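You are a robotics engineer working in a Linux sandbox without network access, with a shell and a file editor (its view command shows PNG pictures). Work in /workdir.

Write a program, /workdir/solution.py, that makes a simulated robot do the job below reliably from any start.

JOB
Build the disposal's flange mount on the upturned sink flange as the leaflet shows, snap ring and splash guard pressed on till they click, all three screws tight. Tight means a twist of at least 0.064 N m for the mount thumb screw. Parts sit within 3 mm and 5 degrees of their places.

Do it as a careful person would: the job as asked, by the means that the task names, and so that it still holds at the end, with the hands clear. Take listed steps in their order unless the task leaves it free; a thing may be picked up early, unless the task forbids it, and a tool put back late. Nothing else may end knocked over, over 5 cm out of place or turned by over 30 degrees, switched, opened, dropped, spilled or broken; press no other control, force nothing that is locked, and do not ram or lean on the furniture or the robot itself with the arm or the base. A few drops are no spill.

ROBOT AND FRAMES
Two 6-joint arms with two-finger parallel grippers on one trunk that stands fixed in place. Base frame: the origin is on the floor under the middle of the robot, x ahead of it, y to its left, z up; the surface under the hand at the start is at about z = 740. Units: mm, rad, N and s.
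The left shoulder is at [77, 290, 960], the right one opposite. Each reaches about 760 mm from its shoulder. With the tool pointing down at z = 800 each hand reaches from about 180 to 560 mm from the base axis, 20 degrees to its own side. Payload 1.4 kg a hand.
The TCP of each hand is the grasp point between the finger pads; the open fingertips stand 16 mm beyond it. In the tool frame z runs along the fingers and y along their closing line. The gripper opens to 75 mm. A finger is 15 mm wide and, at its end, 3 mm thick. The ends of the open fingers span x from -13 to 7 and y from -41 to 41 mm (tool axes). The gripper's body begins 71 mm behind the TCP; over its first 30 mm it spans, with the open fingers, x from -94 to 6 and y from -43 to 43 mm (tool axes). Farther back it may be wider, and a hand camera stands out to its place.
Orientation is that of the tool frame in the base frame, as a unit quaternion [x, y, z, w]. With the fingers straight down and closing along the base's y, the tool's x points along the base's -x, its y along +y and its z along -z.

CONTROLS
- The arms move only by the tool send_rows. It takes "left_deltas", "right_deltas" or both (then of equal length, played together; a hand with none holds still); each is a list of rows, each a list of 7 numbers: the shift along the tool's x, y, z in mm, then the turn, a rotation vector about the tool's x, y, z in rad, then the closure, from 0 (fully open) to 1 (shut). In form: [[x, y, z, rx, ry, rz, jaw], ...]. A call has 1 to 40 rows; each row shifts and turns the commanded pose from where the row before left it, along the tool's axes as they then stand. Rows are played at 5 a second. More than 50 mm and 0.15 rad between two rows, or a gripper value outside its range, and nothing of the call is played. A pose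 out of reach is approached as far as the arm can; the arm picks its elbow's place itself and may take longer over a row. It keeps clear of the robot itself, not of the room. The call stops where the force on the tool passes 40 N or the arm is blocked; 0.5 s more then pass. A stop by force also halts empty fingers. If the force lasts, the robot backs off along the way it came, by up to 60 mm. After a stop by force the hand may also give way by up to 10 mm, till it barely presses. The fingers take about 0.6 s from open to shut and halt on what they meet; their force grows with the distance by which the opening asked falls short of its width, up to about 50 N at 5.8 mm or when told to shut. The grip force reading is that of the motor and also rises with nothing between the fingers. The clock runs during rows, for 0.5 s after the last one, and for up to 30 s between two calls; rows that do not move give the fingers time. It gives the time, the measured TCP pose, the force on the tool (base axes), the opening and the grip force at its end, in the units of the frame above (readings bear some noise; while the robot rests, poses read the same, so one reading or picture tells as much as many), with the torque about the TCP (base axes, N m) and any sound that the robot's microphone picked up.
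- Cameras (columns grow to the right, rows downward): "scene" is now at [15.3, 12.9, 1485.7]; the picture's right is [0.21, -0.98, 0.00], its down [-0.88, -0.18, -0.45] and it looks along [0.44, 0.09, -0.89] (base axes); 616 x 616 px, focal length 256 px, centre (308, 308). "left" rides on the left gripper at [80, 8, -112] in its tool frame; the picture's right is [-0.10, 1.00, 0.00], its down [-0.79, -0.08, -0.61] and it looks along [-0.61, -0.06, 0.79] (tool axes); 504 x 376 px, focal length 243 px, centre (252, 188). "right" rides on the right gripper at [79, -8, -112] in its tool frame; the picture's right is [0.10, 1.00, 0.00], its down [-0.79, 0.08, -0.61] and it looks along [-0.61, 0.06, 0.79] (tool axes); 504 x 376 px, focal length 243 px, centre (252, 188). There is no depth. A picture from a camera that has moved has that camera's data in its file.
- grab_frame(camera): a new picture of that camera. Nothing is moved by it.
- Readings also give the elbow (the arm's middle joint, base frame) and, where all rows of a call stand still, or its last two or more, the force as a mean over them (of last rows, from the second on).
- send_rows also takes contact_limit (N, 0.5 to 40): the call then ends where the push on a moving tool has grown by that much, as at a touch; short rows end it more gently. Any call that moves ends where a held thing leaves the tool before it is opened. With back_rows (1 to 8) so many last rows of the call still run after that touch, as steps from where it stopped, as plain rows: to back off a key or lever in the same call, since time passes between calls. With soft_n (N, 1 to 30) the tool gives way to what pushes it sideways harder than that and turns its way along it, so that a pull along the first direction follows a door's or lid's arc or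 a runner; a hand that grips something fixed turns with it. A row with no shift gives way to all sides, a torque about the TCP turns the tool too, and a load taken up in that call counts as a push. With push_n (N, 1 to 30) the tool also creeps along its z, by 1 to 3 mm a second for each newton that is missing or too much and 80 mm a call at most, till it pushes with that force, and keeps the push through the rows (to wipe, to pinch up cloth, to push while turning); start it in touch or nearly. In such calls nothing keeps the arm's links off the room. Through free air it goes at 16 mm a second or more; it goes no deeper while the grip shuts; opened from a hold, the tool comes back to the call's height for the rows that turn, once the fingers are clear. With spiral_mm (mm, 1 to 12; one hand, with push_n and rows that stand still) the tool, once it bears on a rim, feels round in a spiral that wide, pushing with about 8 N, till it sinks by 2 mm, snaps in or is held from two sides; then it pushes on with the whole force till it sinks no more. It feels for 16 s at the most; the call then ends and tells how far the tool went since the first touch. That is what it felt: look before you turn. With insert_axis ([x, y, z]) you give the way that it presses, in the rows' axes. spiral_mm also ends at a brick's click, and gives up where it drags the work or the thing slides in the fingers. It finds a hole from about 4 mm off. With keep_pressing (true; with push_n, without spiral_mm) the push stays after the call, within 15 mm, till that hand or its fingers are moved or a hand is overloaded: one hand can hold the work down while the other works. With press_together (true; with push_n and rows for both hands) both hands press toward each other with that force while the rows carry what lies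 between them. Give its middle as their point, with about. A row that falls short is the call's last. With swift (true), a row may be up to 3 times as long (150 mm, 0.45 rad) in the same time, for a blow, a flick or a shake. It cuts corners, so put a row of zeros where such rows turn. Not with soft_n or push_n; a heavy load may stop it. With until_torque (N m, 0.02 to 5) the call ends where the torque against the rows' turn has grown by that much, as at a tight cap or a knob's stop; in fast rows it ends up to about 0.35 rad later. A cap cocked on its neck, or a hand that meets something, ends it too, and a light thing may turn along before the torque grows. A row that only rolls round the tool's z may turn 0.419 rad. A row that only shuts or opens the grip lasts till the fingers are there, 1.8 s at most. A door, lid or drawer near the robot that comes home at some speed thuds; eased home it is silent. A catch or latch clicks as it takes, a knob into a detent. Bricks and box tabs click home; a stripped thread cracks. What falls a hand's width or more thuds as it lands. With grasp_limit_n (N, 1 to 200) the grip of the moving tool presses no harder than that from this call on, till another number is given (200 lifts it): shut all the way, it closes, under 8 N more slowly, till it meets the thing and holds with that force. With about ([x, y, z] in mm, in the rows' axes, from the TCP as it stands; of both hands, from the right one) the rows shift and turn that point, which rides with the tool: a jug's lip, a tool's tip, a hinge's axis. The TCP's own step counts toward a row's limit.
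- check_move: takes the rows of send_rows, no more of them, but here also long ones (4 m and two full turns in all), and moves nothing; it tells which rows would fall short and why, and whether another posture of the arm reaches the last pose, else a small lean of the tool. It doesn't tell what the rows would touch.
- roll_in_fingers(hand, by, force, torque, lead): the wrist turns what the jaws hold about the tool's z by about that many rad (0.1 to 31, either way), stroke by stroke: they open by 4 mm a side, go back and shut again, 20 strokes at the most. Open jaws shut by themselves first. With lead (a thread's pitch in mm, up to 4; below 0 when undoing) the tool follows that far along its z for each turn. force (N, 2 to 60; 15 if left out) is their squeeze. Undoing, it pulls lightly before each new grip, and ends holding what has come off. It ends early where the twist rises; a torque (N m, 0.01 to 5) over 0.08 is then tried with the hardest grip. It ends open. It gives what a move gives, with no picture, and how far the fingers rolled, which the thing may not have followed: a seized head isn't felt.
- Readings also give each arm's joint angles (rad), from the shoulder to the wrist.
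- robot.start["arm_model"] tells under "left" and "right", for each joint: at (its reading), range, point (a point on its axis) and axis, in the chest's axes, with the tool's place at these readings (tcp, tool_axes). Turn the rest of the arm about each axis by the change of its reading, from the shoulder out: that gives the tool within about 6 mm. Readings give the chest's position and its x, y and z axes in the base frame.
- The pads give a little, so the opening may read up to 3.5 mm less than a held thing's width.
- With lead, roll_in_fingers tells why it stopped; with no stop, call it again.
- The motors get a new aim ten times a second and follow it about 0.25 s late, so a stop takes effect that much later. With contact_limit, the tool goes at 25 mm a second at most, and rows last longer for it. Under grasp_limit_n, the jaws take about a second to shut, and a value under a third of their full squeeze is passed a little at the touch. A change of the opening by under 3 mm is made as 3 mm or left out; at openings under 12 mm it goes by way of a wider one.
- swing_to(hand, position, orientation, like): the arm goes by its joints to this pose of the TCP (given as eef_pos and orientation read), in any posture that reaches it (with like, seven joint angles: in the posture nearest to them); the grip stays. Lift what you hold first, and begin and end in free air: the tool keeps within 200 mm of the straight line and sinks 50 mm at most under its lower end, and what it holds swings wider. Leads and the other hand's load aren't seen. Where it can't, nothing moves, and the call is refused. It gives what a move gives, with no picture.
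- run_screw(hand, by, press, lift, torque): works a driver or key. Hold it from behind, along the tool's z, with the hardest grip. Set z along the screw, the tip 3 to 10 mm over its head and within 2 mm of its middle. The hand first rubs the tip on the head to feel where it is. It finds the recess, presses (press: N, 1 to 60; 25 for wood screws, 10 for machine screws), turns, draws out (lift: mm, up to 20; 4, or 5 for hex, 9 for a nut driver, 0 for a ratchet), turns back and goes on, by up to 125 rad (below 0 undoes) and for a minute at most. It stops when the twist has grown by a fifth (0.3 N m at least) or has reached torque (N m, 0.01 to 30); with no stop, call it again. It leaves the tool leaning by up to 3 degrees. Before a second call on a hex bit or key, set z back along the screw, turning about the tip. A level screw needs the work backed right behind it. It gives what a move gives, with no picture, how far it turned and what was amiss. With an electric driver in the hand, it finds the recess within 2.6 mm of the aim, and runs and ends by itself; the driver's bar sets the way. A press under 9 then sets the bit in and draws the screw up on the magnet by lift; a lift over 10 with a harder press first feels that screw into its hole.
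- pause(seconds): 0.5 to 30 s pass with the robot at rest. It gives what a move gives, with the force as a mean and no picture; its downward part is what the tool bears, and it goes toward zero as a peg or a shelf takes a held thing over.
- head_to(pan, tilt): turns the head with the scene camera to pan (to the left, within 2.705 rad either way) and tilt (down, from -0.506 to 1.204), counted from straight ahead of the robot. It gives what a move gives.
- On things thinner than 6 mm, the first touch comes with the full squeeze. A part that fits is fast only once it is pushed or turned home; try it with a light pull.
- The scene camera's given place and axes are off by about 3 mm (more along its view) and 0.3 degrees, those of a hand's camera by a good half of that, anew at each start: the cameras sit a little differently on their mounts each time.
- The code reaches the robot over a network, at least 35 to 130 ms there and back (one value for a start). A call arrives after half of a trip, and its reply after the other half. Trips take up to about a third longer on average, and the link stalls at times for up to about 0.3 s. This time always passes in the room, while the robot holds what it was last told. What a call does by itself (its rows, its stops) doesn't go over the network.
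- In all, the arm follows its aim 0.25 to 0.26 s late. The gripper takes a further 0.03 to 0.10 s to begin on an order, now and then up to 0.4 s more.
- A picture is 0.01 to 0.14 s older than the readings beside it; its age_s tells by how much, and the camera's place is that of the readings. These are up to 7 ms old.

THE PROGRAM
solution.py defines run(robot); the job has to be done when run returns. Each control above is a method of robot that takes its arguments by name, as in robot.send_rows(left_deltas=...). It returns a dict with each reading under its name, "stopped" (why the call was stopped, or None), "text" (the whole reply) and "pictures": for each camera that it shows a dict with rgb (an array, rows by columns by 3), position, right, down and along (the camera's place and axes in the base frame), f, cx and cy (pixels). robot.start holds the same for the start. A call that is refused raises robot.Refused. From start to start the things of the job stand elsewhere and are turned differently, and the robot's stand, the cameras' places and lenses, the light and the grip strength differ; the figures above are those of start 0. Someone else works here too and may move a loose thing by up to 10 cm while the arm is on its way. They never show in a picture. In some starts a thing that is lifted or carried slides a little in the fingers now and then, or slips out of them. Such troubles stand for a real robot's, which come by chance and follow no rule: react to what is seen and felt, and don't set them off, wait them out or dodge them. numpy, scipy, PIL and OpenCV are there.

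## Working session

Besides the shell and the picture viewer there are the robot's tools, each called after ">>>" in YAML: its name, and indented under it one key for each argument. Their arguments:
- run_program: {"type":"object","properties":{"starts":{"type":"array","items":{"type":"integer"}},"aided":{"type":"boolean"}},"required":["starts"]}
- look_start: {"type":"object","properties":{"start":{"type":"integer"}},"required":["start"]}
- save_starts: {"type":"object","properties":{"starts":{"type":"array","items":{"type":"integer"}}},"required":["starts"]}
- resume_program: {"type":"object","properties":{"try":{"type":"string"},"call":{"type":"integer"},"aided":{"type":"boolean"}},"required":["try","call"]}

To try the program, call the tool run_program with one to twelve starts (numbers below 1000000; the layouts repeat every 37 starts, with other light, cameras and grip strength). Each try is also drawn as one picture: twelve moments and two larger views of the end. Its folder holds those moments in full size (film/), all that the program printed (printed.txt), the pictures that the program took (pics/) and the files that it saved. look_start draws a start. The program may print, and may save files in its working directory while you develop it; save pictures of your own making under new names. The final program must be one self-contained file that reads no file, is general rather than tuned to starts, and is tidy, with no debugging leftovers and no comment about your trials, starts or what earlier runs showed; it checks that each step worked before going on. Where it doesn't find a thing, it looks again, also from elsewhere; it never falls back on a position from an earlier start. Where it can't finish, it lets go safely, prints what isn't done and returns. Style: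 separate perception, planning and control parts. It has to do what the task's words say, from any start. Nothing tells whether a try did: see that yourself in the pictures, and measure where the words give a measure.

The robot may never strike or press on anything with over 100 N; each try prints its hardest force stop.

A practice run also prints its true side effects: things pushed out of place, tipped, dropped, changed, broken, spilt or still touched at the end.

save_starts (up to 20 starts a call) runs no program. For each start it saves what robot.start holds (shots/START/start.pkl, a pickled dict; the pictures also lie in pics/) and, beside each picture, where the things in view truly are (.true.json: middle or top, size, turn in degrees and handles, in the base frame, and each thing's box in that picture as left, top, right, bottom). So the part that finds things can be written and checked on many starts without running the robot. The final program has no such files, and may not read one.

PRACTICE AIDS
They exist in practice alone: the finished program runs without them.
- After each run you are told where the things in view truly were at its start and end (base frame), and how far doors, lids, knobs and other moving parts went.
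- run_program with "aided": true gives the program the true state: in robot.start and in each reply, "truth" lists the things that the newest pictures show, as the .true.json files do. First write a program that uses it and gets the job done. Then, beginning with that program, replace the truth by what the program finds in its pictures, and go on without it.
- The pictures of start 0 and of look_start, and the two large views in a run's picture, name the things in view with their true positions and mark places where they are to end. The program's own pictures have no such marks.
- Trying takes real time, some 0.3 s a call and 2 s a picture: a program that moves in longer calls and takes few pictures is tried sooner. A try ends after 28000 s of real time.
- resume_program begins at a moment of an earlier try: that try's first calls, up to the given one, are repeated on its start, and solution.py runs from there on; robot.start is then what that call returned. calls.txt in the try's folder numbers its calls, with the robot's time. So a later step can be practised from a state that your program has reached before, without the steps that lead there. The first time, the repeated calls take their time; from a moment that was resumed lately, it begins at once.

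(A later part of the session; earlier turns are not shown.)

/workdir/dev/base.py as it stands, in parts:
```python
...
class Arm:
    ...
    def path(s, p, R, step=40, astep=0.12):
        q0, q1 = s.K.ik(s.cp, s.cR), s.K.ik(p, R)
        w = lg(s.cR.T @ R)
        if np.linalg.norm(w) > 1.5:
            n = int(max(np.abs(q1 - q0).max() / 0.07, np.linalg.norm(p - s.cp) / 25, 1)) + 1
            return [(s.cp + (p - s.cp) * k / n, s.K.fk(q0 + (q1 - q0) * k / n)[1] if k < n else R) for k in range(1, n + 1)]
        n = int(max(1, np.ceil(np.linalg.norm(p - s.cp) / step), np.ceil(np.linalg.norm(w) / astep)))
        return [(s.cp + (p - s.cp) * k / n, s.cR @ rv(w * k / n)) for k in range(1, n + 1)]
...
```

View /workdir/runs/060_start304/film.png

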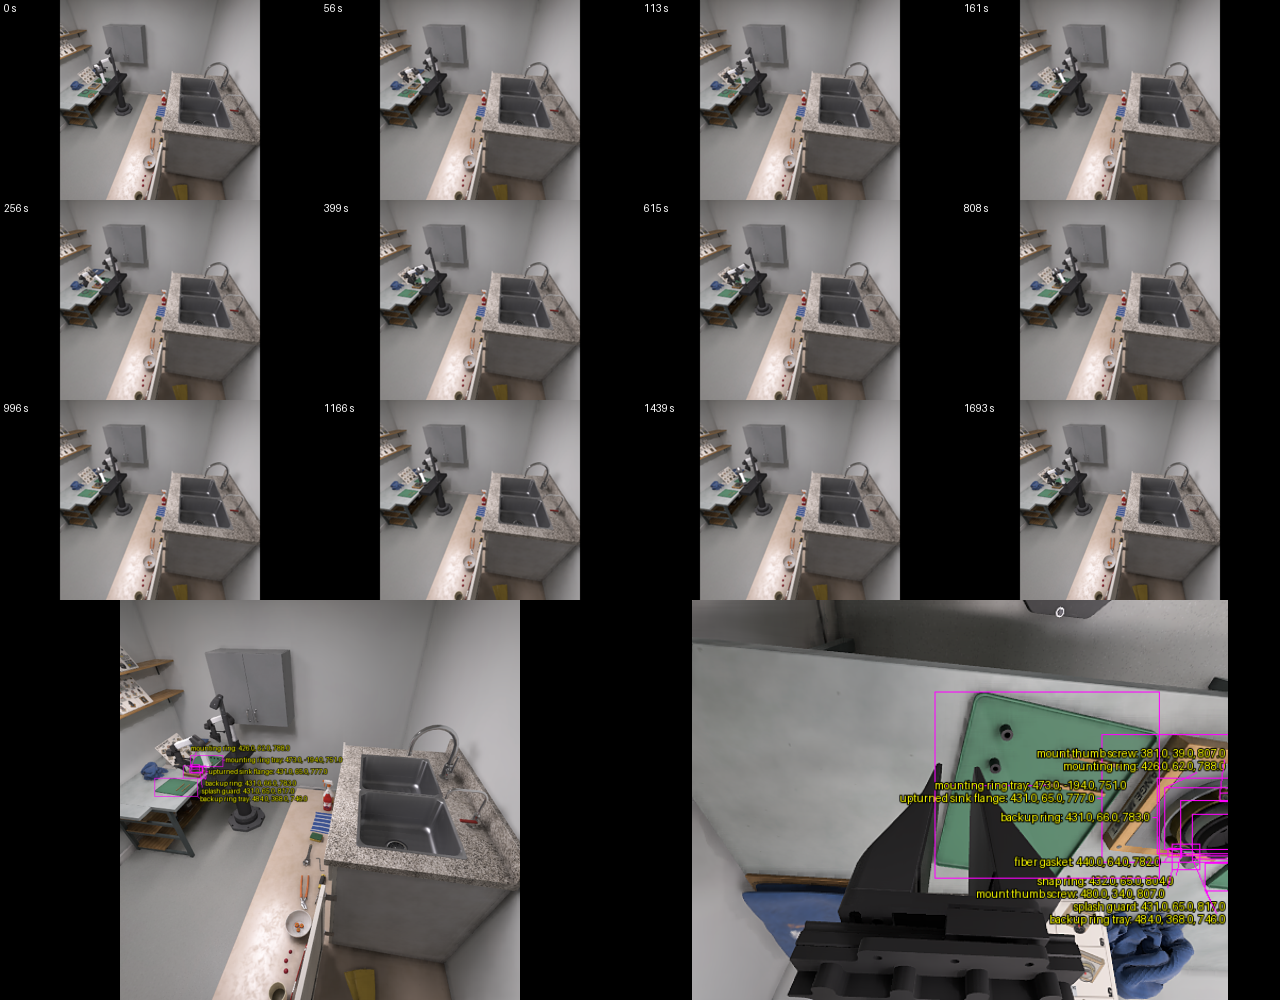

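```bash
cd /workdir && grep -n "roll_in" runs/060_start304/calls.txt | cut -c1-260 | tail -20; tail -5 runs/060_start304/calls.txt | cut -c1-260; ls runs/060_start304/pics | tail -5; grep -n "def tighten" -A60 solution.py
```

```text
997 1684.6 s send_rows
998 1686.0 s send_rows
999 1688.2 s send_rows
1000 1689.3 s send_rows
1001 1692.7 s send_rows
986_left.png
994_right.json
994_right.png
999_right.json
999_right.png
2121:    def tighten(self, lug):
2122-        """Turns a screw stroke by stroke till it stalls twice running."""
2123-        bench = self.bench
2124-        hand = self.nearest_hands(bench.foot(lug))[0]
2125-        self.offer_lug(hand, [lug])
2126-        lean, yaws = plan_stroke(hand.arm, self.head_of(lug), bench.stack(lug))
2127-        if len(yaws) < 6:
2128-            raise Trouble("a thumb screw cannot be reached")
2129-
2130-        def at(yaw):
2131-            return over_head(self.head_of(lug), yaw, lean)
2132-
2133-        self.make_room_for(hand)
2134-        hand.grip(BY_HEAD.opening)
2135-        hand.travel(shift(0, 0, 30) @ at(yaws[0]), TABLE + 135)
2136-        self.see_screw(hand, lug, close=False)
2137-        hand.settle(at(yaws[0]), 0.8, run_up=18, tries=3)
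2138-        fix, stalls, ring_yaw = np.zeros(3), 0, bench.ring_yaw
2139-        for _ in range(round(700 / len(yaws))):
2140-            self.see_screw(hand, lug)
2141-            miss = apply(inverse(at(yaws[0])) @ hand.tool, TIP) - TIP
2142-            if np.any(np.abs(miss) > [2.2, 3.5, 2.2]):
2143-                hand.settle(at(yaws[0]), 1.0, run_up=18, tries=3)
2144-            turned, stalled = self.stroke(hand, lug, yaws[0] - np.array(yaws[1:]), ring_yaw)
2145-            stalls = stalls + 1 if stalled and (not stalls or turned < 0.9) else 0
2146-            if stalls == 2:
2147-                hand.rise(30, stride=10)
2148-                self.see_screw(hand, lug)
2149-                if bench.screws[lug] > SEATED_SCREW + 3.5:
2150-                    raise Trouble("a thumb screw is stuck before its seat")
2151-                bench.screws[lug] = SEATED_SCREW
2152-                return
2153-            back = [yaw for yaw in yaws[::2] if yaws[0] - yaw < turned - 0.05][::-1] or yaws[:1]
2154-            hand.follow([hand.joints_for(shift(*fix) @ at(yaw)) for yaw in back], swift=True)
2155-            fix -= 0.7 * (hand.tool - at(yaws[0]))[:3, 3] * (len(back) > 5)
2156-        raise Trouble("a thumb screw does not get tight")
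2157-
2158-    def push_ring(self, hand, grasp, goal):
2159-        """Sets the open jaws round a screw's head and leads it on till the mounting ring has this yaw."""
2160-        bench = self.bench
2161-
2162-        def at(yaw):
2163-            return bench.board @ turn(z=yaw) @ grasp
2164-
2165-        self.make_room_for(hand)
2166-        hand.grip(CAGE)
2167-        hand.travel(shift(0, 0, 30) @ at(bench.ring_yaw), TABLE + 135)
2168-        bench.see_lugs(self.check_board(hand))
2169-        hand.settle(at(bench.ring_yaw), 1.0, run_up=18, tries=3)
2170-        way, play = np.sign(wrap(goal - bench.ring_yaw)), (CAGE / 2 - 9.7) / LUG_RING
2171-        lead = play + 3 * DEG
2172-        for _ in range(6):
2173-            here = yaw_of(inverse(bench.board) @ hand.tool @ inverse(grasp))
2174-            angle = wrap(goal + way * lead - here)
2175-            hand.move(*map(at, np.linspace(here, here + angle, 2 + int(abs(angle) / 0.1))[1:]), stride=4)
2176-            fingers = apply(inverse(bench.board) @ hand.tool, TIP)[:2] @ [1, 1j] / (apply(grasp, TIP)[:2] @ [1, 1j])
2177-            bench.ring_yaw = led = np.angle(fingers) - way * play
2178-            bench.see_lugs(self.check_board(hand, close=True), changes=way * np.arange(-84, 22, 7))
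2179-            short, caged = way * wrap(goal - bench.ring_yaw), abs(wrap(led - bench.ring_yaw)) < 15 * DEG
2180-            if short < 1.2 * DEG or not caged:
2181-                break
```

```bash
cd /workdir && sed -n 1,60p solution.py; grep -n -E "^\s*#|  # " solution.py | cut -c1-150 | head -120
```

```text
"""Builds the disposal's flange mount on the upturned sink flange.

Units are mm, rad and N. A pose is a 4 x 4 matrix. The parts of this file:
geometry, perception, planning, control, and the job itself.
"""
import itertools
import math
from collections import Counter
from dataclasses import dataclass
from functools import partial
from typing import Optional, Sequence

import cv2
import numpy as np
from scipy.spatial.transform import Rotation

# ======================================================================
# Geometry
# ======================================================================

TABLE = 740.0
CHEST_FRONT, CHEST_TOP = 158.0, 878.0
UP = np.array([0.0, 0.0, 1.0])
DEG = math.pi / 180


def rotation(vector):
    return cv2.Rodrigues(np.array(vector, float))[0]


def rotation_vector(matrix):
    return Rotation.from_matrix(matrix[:3, :3]).as_rotvec()


def pose(matrix=np.eye(3), place=(0, 0, 0)):
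    result = np.eye(4)
    result[:3, :3], result[:3, 3] = matrix[:3, :3], place
    return result


def shift(x, y, z):
    return pose(place=(x, y, z))


def turn(x=0.0, y=0.0, z=0.0):
    return pose(rotation((x, y, z)))


def level(x, y, z, yaw):
    return pose(rotation((0, 0, yaw)), (x, y, z))


def inverse(frame):
    return pose(frame[:3, :3].T, -frame[:3, :3].T @ frame[:3, 3])


def apply(frame, points):
    return np.asarray(points, float) @ frame[:3, :3].T + frame[:3, 3]


17:# ======================================================================
18:# Geometry
19:# ======================================================================
95:# ======================================================================
96:# Perception: what the things look like
97:# ======================================================================
99:# How an edge differs from its outside, in brightness, warmth and greenness.
102:# An edge counts always, where its wall faces the camera, or where it faces away.
337:# ======================================================================
338:# Perception: pictures and edge fits
339:# ======================================================================
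341:# The left hand's outline in its own picture, with the jaws open and shut.
506:# ======================================================================
507:# Perception: finding things
508:# ======================================================================
861:# ======================================================================
862:# Planning: the arm's model
863:# ======================================================================
1015:# ======================================================================
1016:# Planning: grasps, viewpoints and paths
1017:# ======================================================================
1363:# ======================================================================
1364:# Control: one hand
1365:# ======================================================================
1580:# ======================================================================
1581:# Control: looking round and moving parts
1582:# ======================================================================
1910:# ======================================================================
1911:# The job
1912:# ======================================================================
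```

```bash
cd /workdir && grep -n "def stroke" -A32 solution.py; sed -n 2182,2265p solution.py; grep -n -E "TWIST|TIGHT" solution.py
```

```text
2097:    def stroke(self, hand, lug, angles, ring_yaw):
2098-        """Grips a screw's head and turns it clockwise through these angles, or till it stalls; gives how far.
2099-
2100-        The mounting ring turns freely, so the stroke also draws it toward the yaw that it should keep.
2101-        """
2102-        bench, pinch = self.bench, BY_HEAD
2103-        axis = apply(inverse(hand.tool), self.head_of(lug)) * [1, 0, 1]
2104-        hand.grip(0, force=22)
2105-        if not pinch.holds(hand.opening):
2106-            raise Trouble("a thumb screw's head is not between the fingers")
2107-        start, head = hand.tool, apply(hand.tool, axis)
2108-        misturn = np.clip(wrap(bench.ring_yaw - ring_yaw), -6 * DEG, 6 * DEG)
2109-        drift = apply(twist(UP, bench.board[:3, 3], -misturn), head) - head
2110-        drift[2] = -min(angles[-1] / (2 * math.pi), bench.screws[lug] - SEATED_SCREW)
2111-        path = [shift(*drift * angle / angles[-1]) @ twist(UP, head, -angle) @ start for angle in angles]
2112-        hand.follow([hand.joints_for(tool) for tool in path], until_torque=0.1)
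2113-        stalled, turned = "torque grew" in hand.report, wrap(yaw_of(start @ inverse(hand.tool)) - 2) + 2
2114-        before, after = (math.atan2(*apply(inverse(bench.board), point)[1::-1])
2115-                         for point in (self.head_of(lug), apply(hand.tool, axis)))
2116-        bench.ring_yaw += wrap(after - before)
2117-        bench.screws[lug] = max(SEATED_SCREW, bench.screws[lug] - turned / (2 * math.pi))
2118-        hand.grip(pinch.opening)
2119-        return turned, stalled
2120-
2121-    def tighten(self, lug):
2122-        """Turns a screw stroke by stroke till it stalls twice running."""
2123-        bench = self.bench
2124-        hand = self.nearest_hands(bench.foot(lug))[0]
2125-        self.offer_lug(hand, [lug])
2126-        lean, yaws = plan_stroke(hand.arm, self.head_of(lug), bench.stack(lug))
2127-        if len(yaws) < 6:
2128-            raise Trouble("a thumb screw cannot be reached")
2129-
            lead += min(0.8 * short, 8 * DEG)
        if caged:
            hand.move(at(bench.ring_yaw), stride=4)
        hand.rise(30, stride=10)
        bench.see_lugs(self.check_board(hand))

    def turn_ring(self, angle, tolerance):
        """Turns the mounting ring, which stays free on the neck, by its screws."""
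        bench, goal = self.bench, self.bench.ring_yaw + angle
        for _ in range(7):
            angle = wrap(goal - bench.ring_yaw)
            if abs(angle) < tolerance:
                return
            plan = plan_push(self.arms, bench.board @ turn(z=bench.ring_yaw), bench.screws, angle)
            if plan is None:
                break
            arm, grasp, angle = plan
            self.push_ring(self.hands[self.arms.index(arm)], grasp, bench.ring_yaw + angle)
        raise Trouble("the mounting ring does not turn")

    def offer_lug(self, hand, lugs):
        """Chooses one of these lugs, and turns it toward the hand if it is too far away."""
        bench = self.bench
        lug, angle = plan_lug(hand.arm, bench.board @ turn(z=bench.ring_yaw), lugs, bool(bench.screws))
        self.turn_ring(angle, 9 * DEG)
        return lug

    def align_lugs(self):
        """Turns the mounting ring to how the leaflet shows it."""
        self.turn_ring(-wrap(self.bench.ring_yaw, 120 * DEG), 2.2 * DEG)

    def steps(self):
        steps = [("look round with the left hand", lambda: self.learn_arm(self.hands[0])),
                 ("look round with the right hand", lambda: self.learn_arm(self.hands[1])),
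                 ("find the front of the board", self.read_label)]
        steps += [(f"put on the {part.name}", lambda part=part: self.put_on(part)) for part in PARTS[:3]]
        steps += [("press on the snap ring", lambda: self.snap_on(SNAP, plan_ring_pushes))]
        for rank in (1, 2, 3):
            steps += [(f"put in screw {rank}", lambda: self.put_on(THUMB_SCREW)),
                      (f"tighten screw {rank}", lambda: self.tighten(list(self.bench.screws)[-1]))]
        return steps + [("set the mounting ring straight", self.align_lugs),
                        ("press on the splash guard", lambda: self.snap_on(SPLASH_GUARD, plan_guard_pushes))]

    def regroup(self):
        """After a setback: frees the hands, and looks for the board again or, every other time, puts the load back."""
        self.recover()
        if self.load and self.setbacks % 2 == 0:
            self.put_back()
        if not self.load and self.bench.board is not None:
            self.find_flange(self.nearest_hands(self.bench.board)[0])

    def attempt(self, name, step):
        self.setbacks, self.stray, searches = 0, None, 0
        while True:
            try:
                if self.setbacks:
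                    self.regroup()
                return step()
            except Trouble as trouble:
                self.setbacks += 1
                searches += isinstance(trouble, NotFound)
                if self.setbacks == self.TRIES or searches == self.SEARCHES:
                    raise
                print(f"Trying again to {name}: {trouble}.")

    def finish(self):
        """Lets go of any load and takes both hands away."""
        for action in (self.recover, lambda: self.load and self.put_back(), *(hand.park for hand in self.hands)):
            try:
                action()
            except Trouble as trouble:
                print("While clearing away:", trouble)


def run(robot):
    job = Job(robot)
    steps = job.steps()
    for index, (name, step) in enumerate(steps):
        try:
            job.attempt(name, step)
        except Trouble as trouble:
            print(f"Stopped: {trouble}. Not done:", "; ".join(name for name, _ in steps[index:]))
            break
    job.finish()
```

```bash
cd /workdir && python3 - <<'E'
import glob, os
from PIL import Image, ImageDraw
tiles=[]
for d in sorted(glob.glob('runs/060_start*')):
    ps=sorted(glob.glob(d+'/pics/*.png'), key=lambda p:int(os.path.basename(p).split('_')[0]))
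    ps=[p for p in ps if 'scene' not in p]
    im=Image.open(ps[-1]).convert('RGB')
    ImageDraw.Draw(im).text((5,5), d[-3:]+' '+os.path.basename(ps[-1]), fill=(255,255,0))
    tiles.append(im)
w,h=tiles[0].size
M=Image.new('RGB',(4*w,3*h))
for i,t in enumerate(tiles): M.paste(t,((i%4)*w,(i//4)*h))
M.save('m.png'); print(M.size)
E
```

```text
(2016, 1128)
```

View /workdir/m.png

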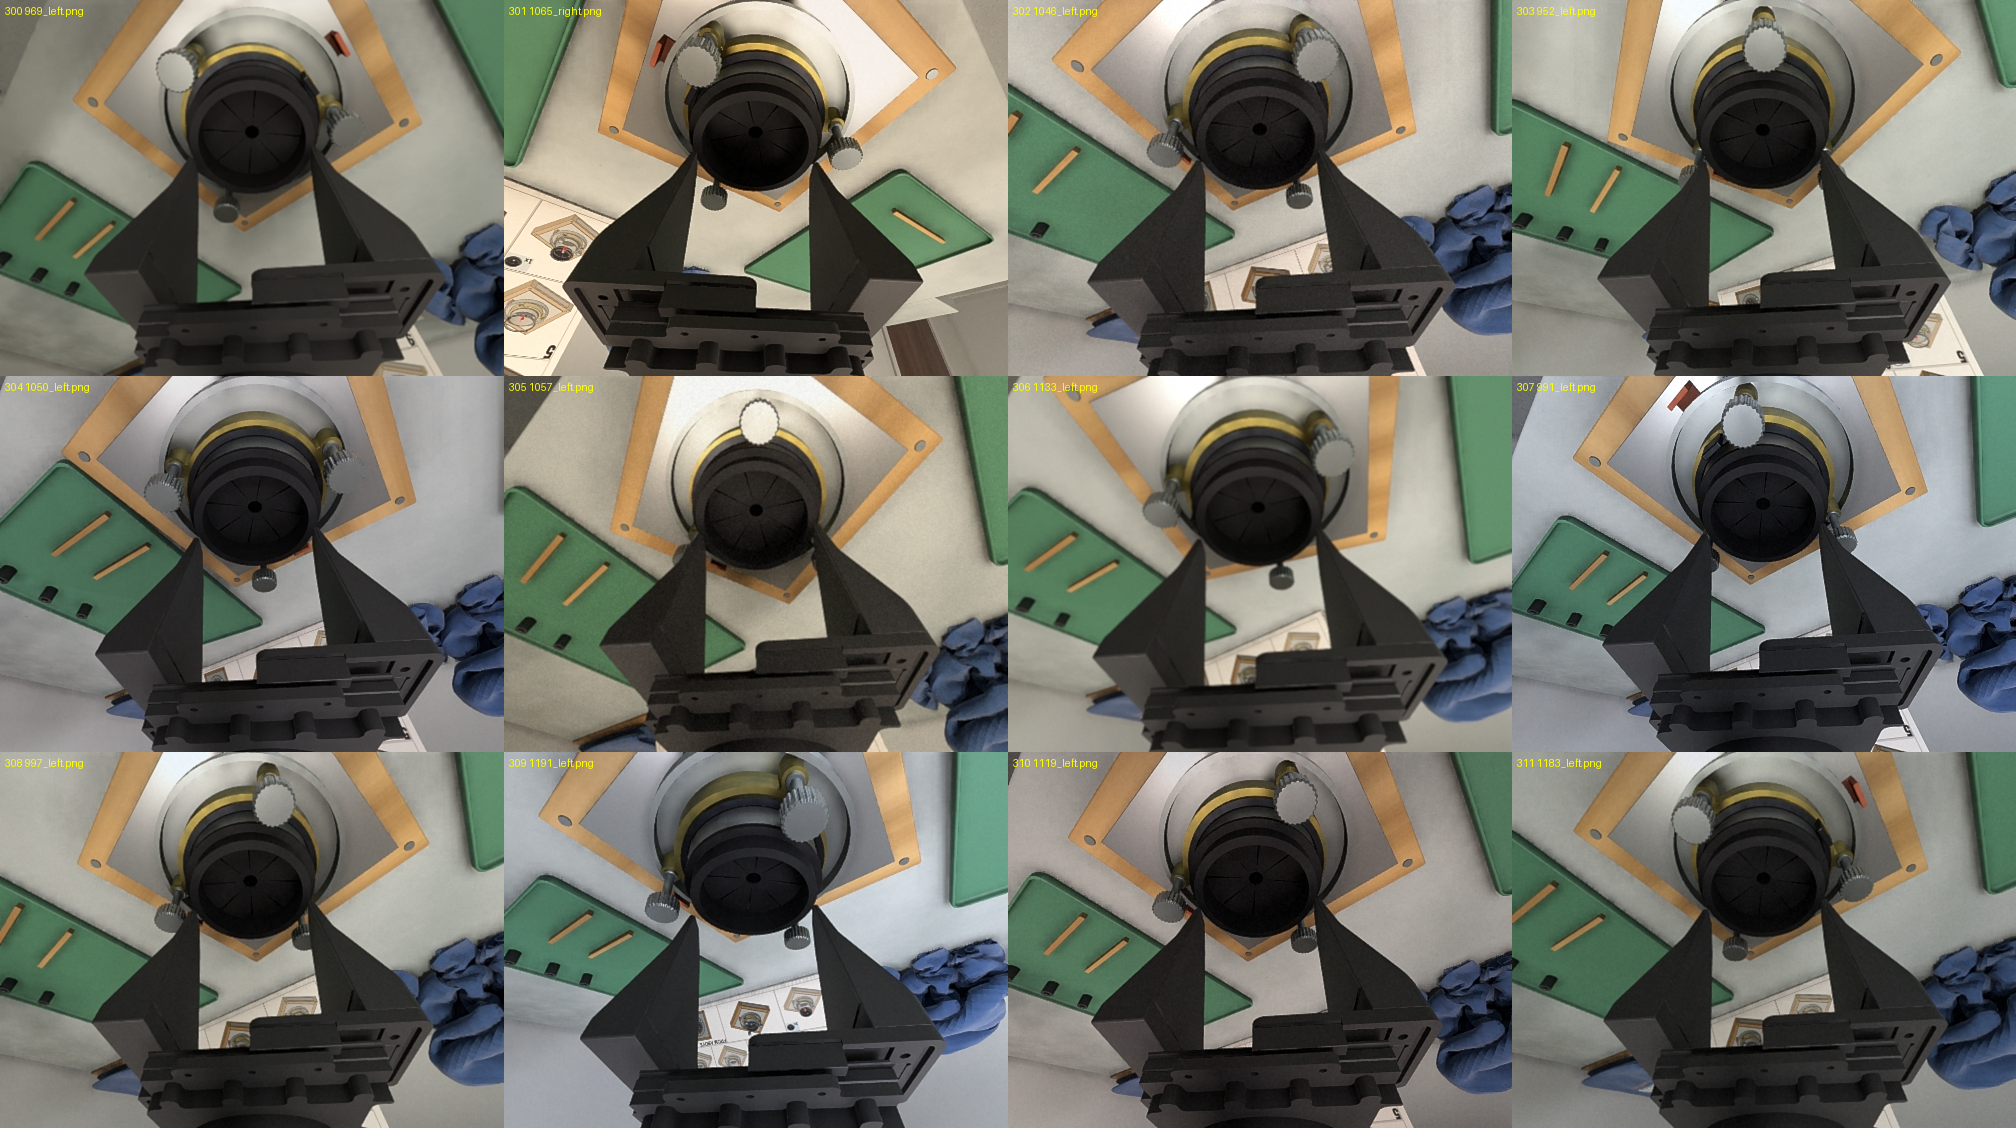

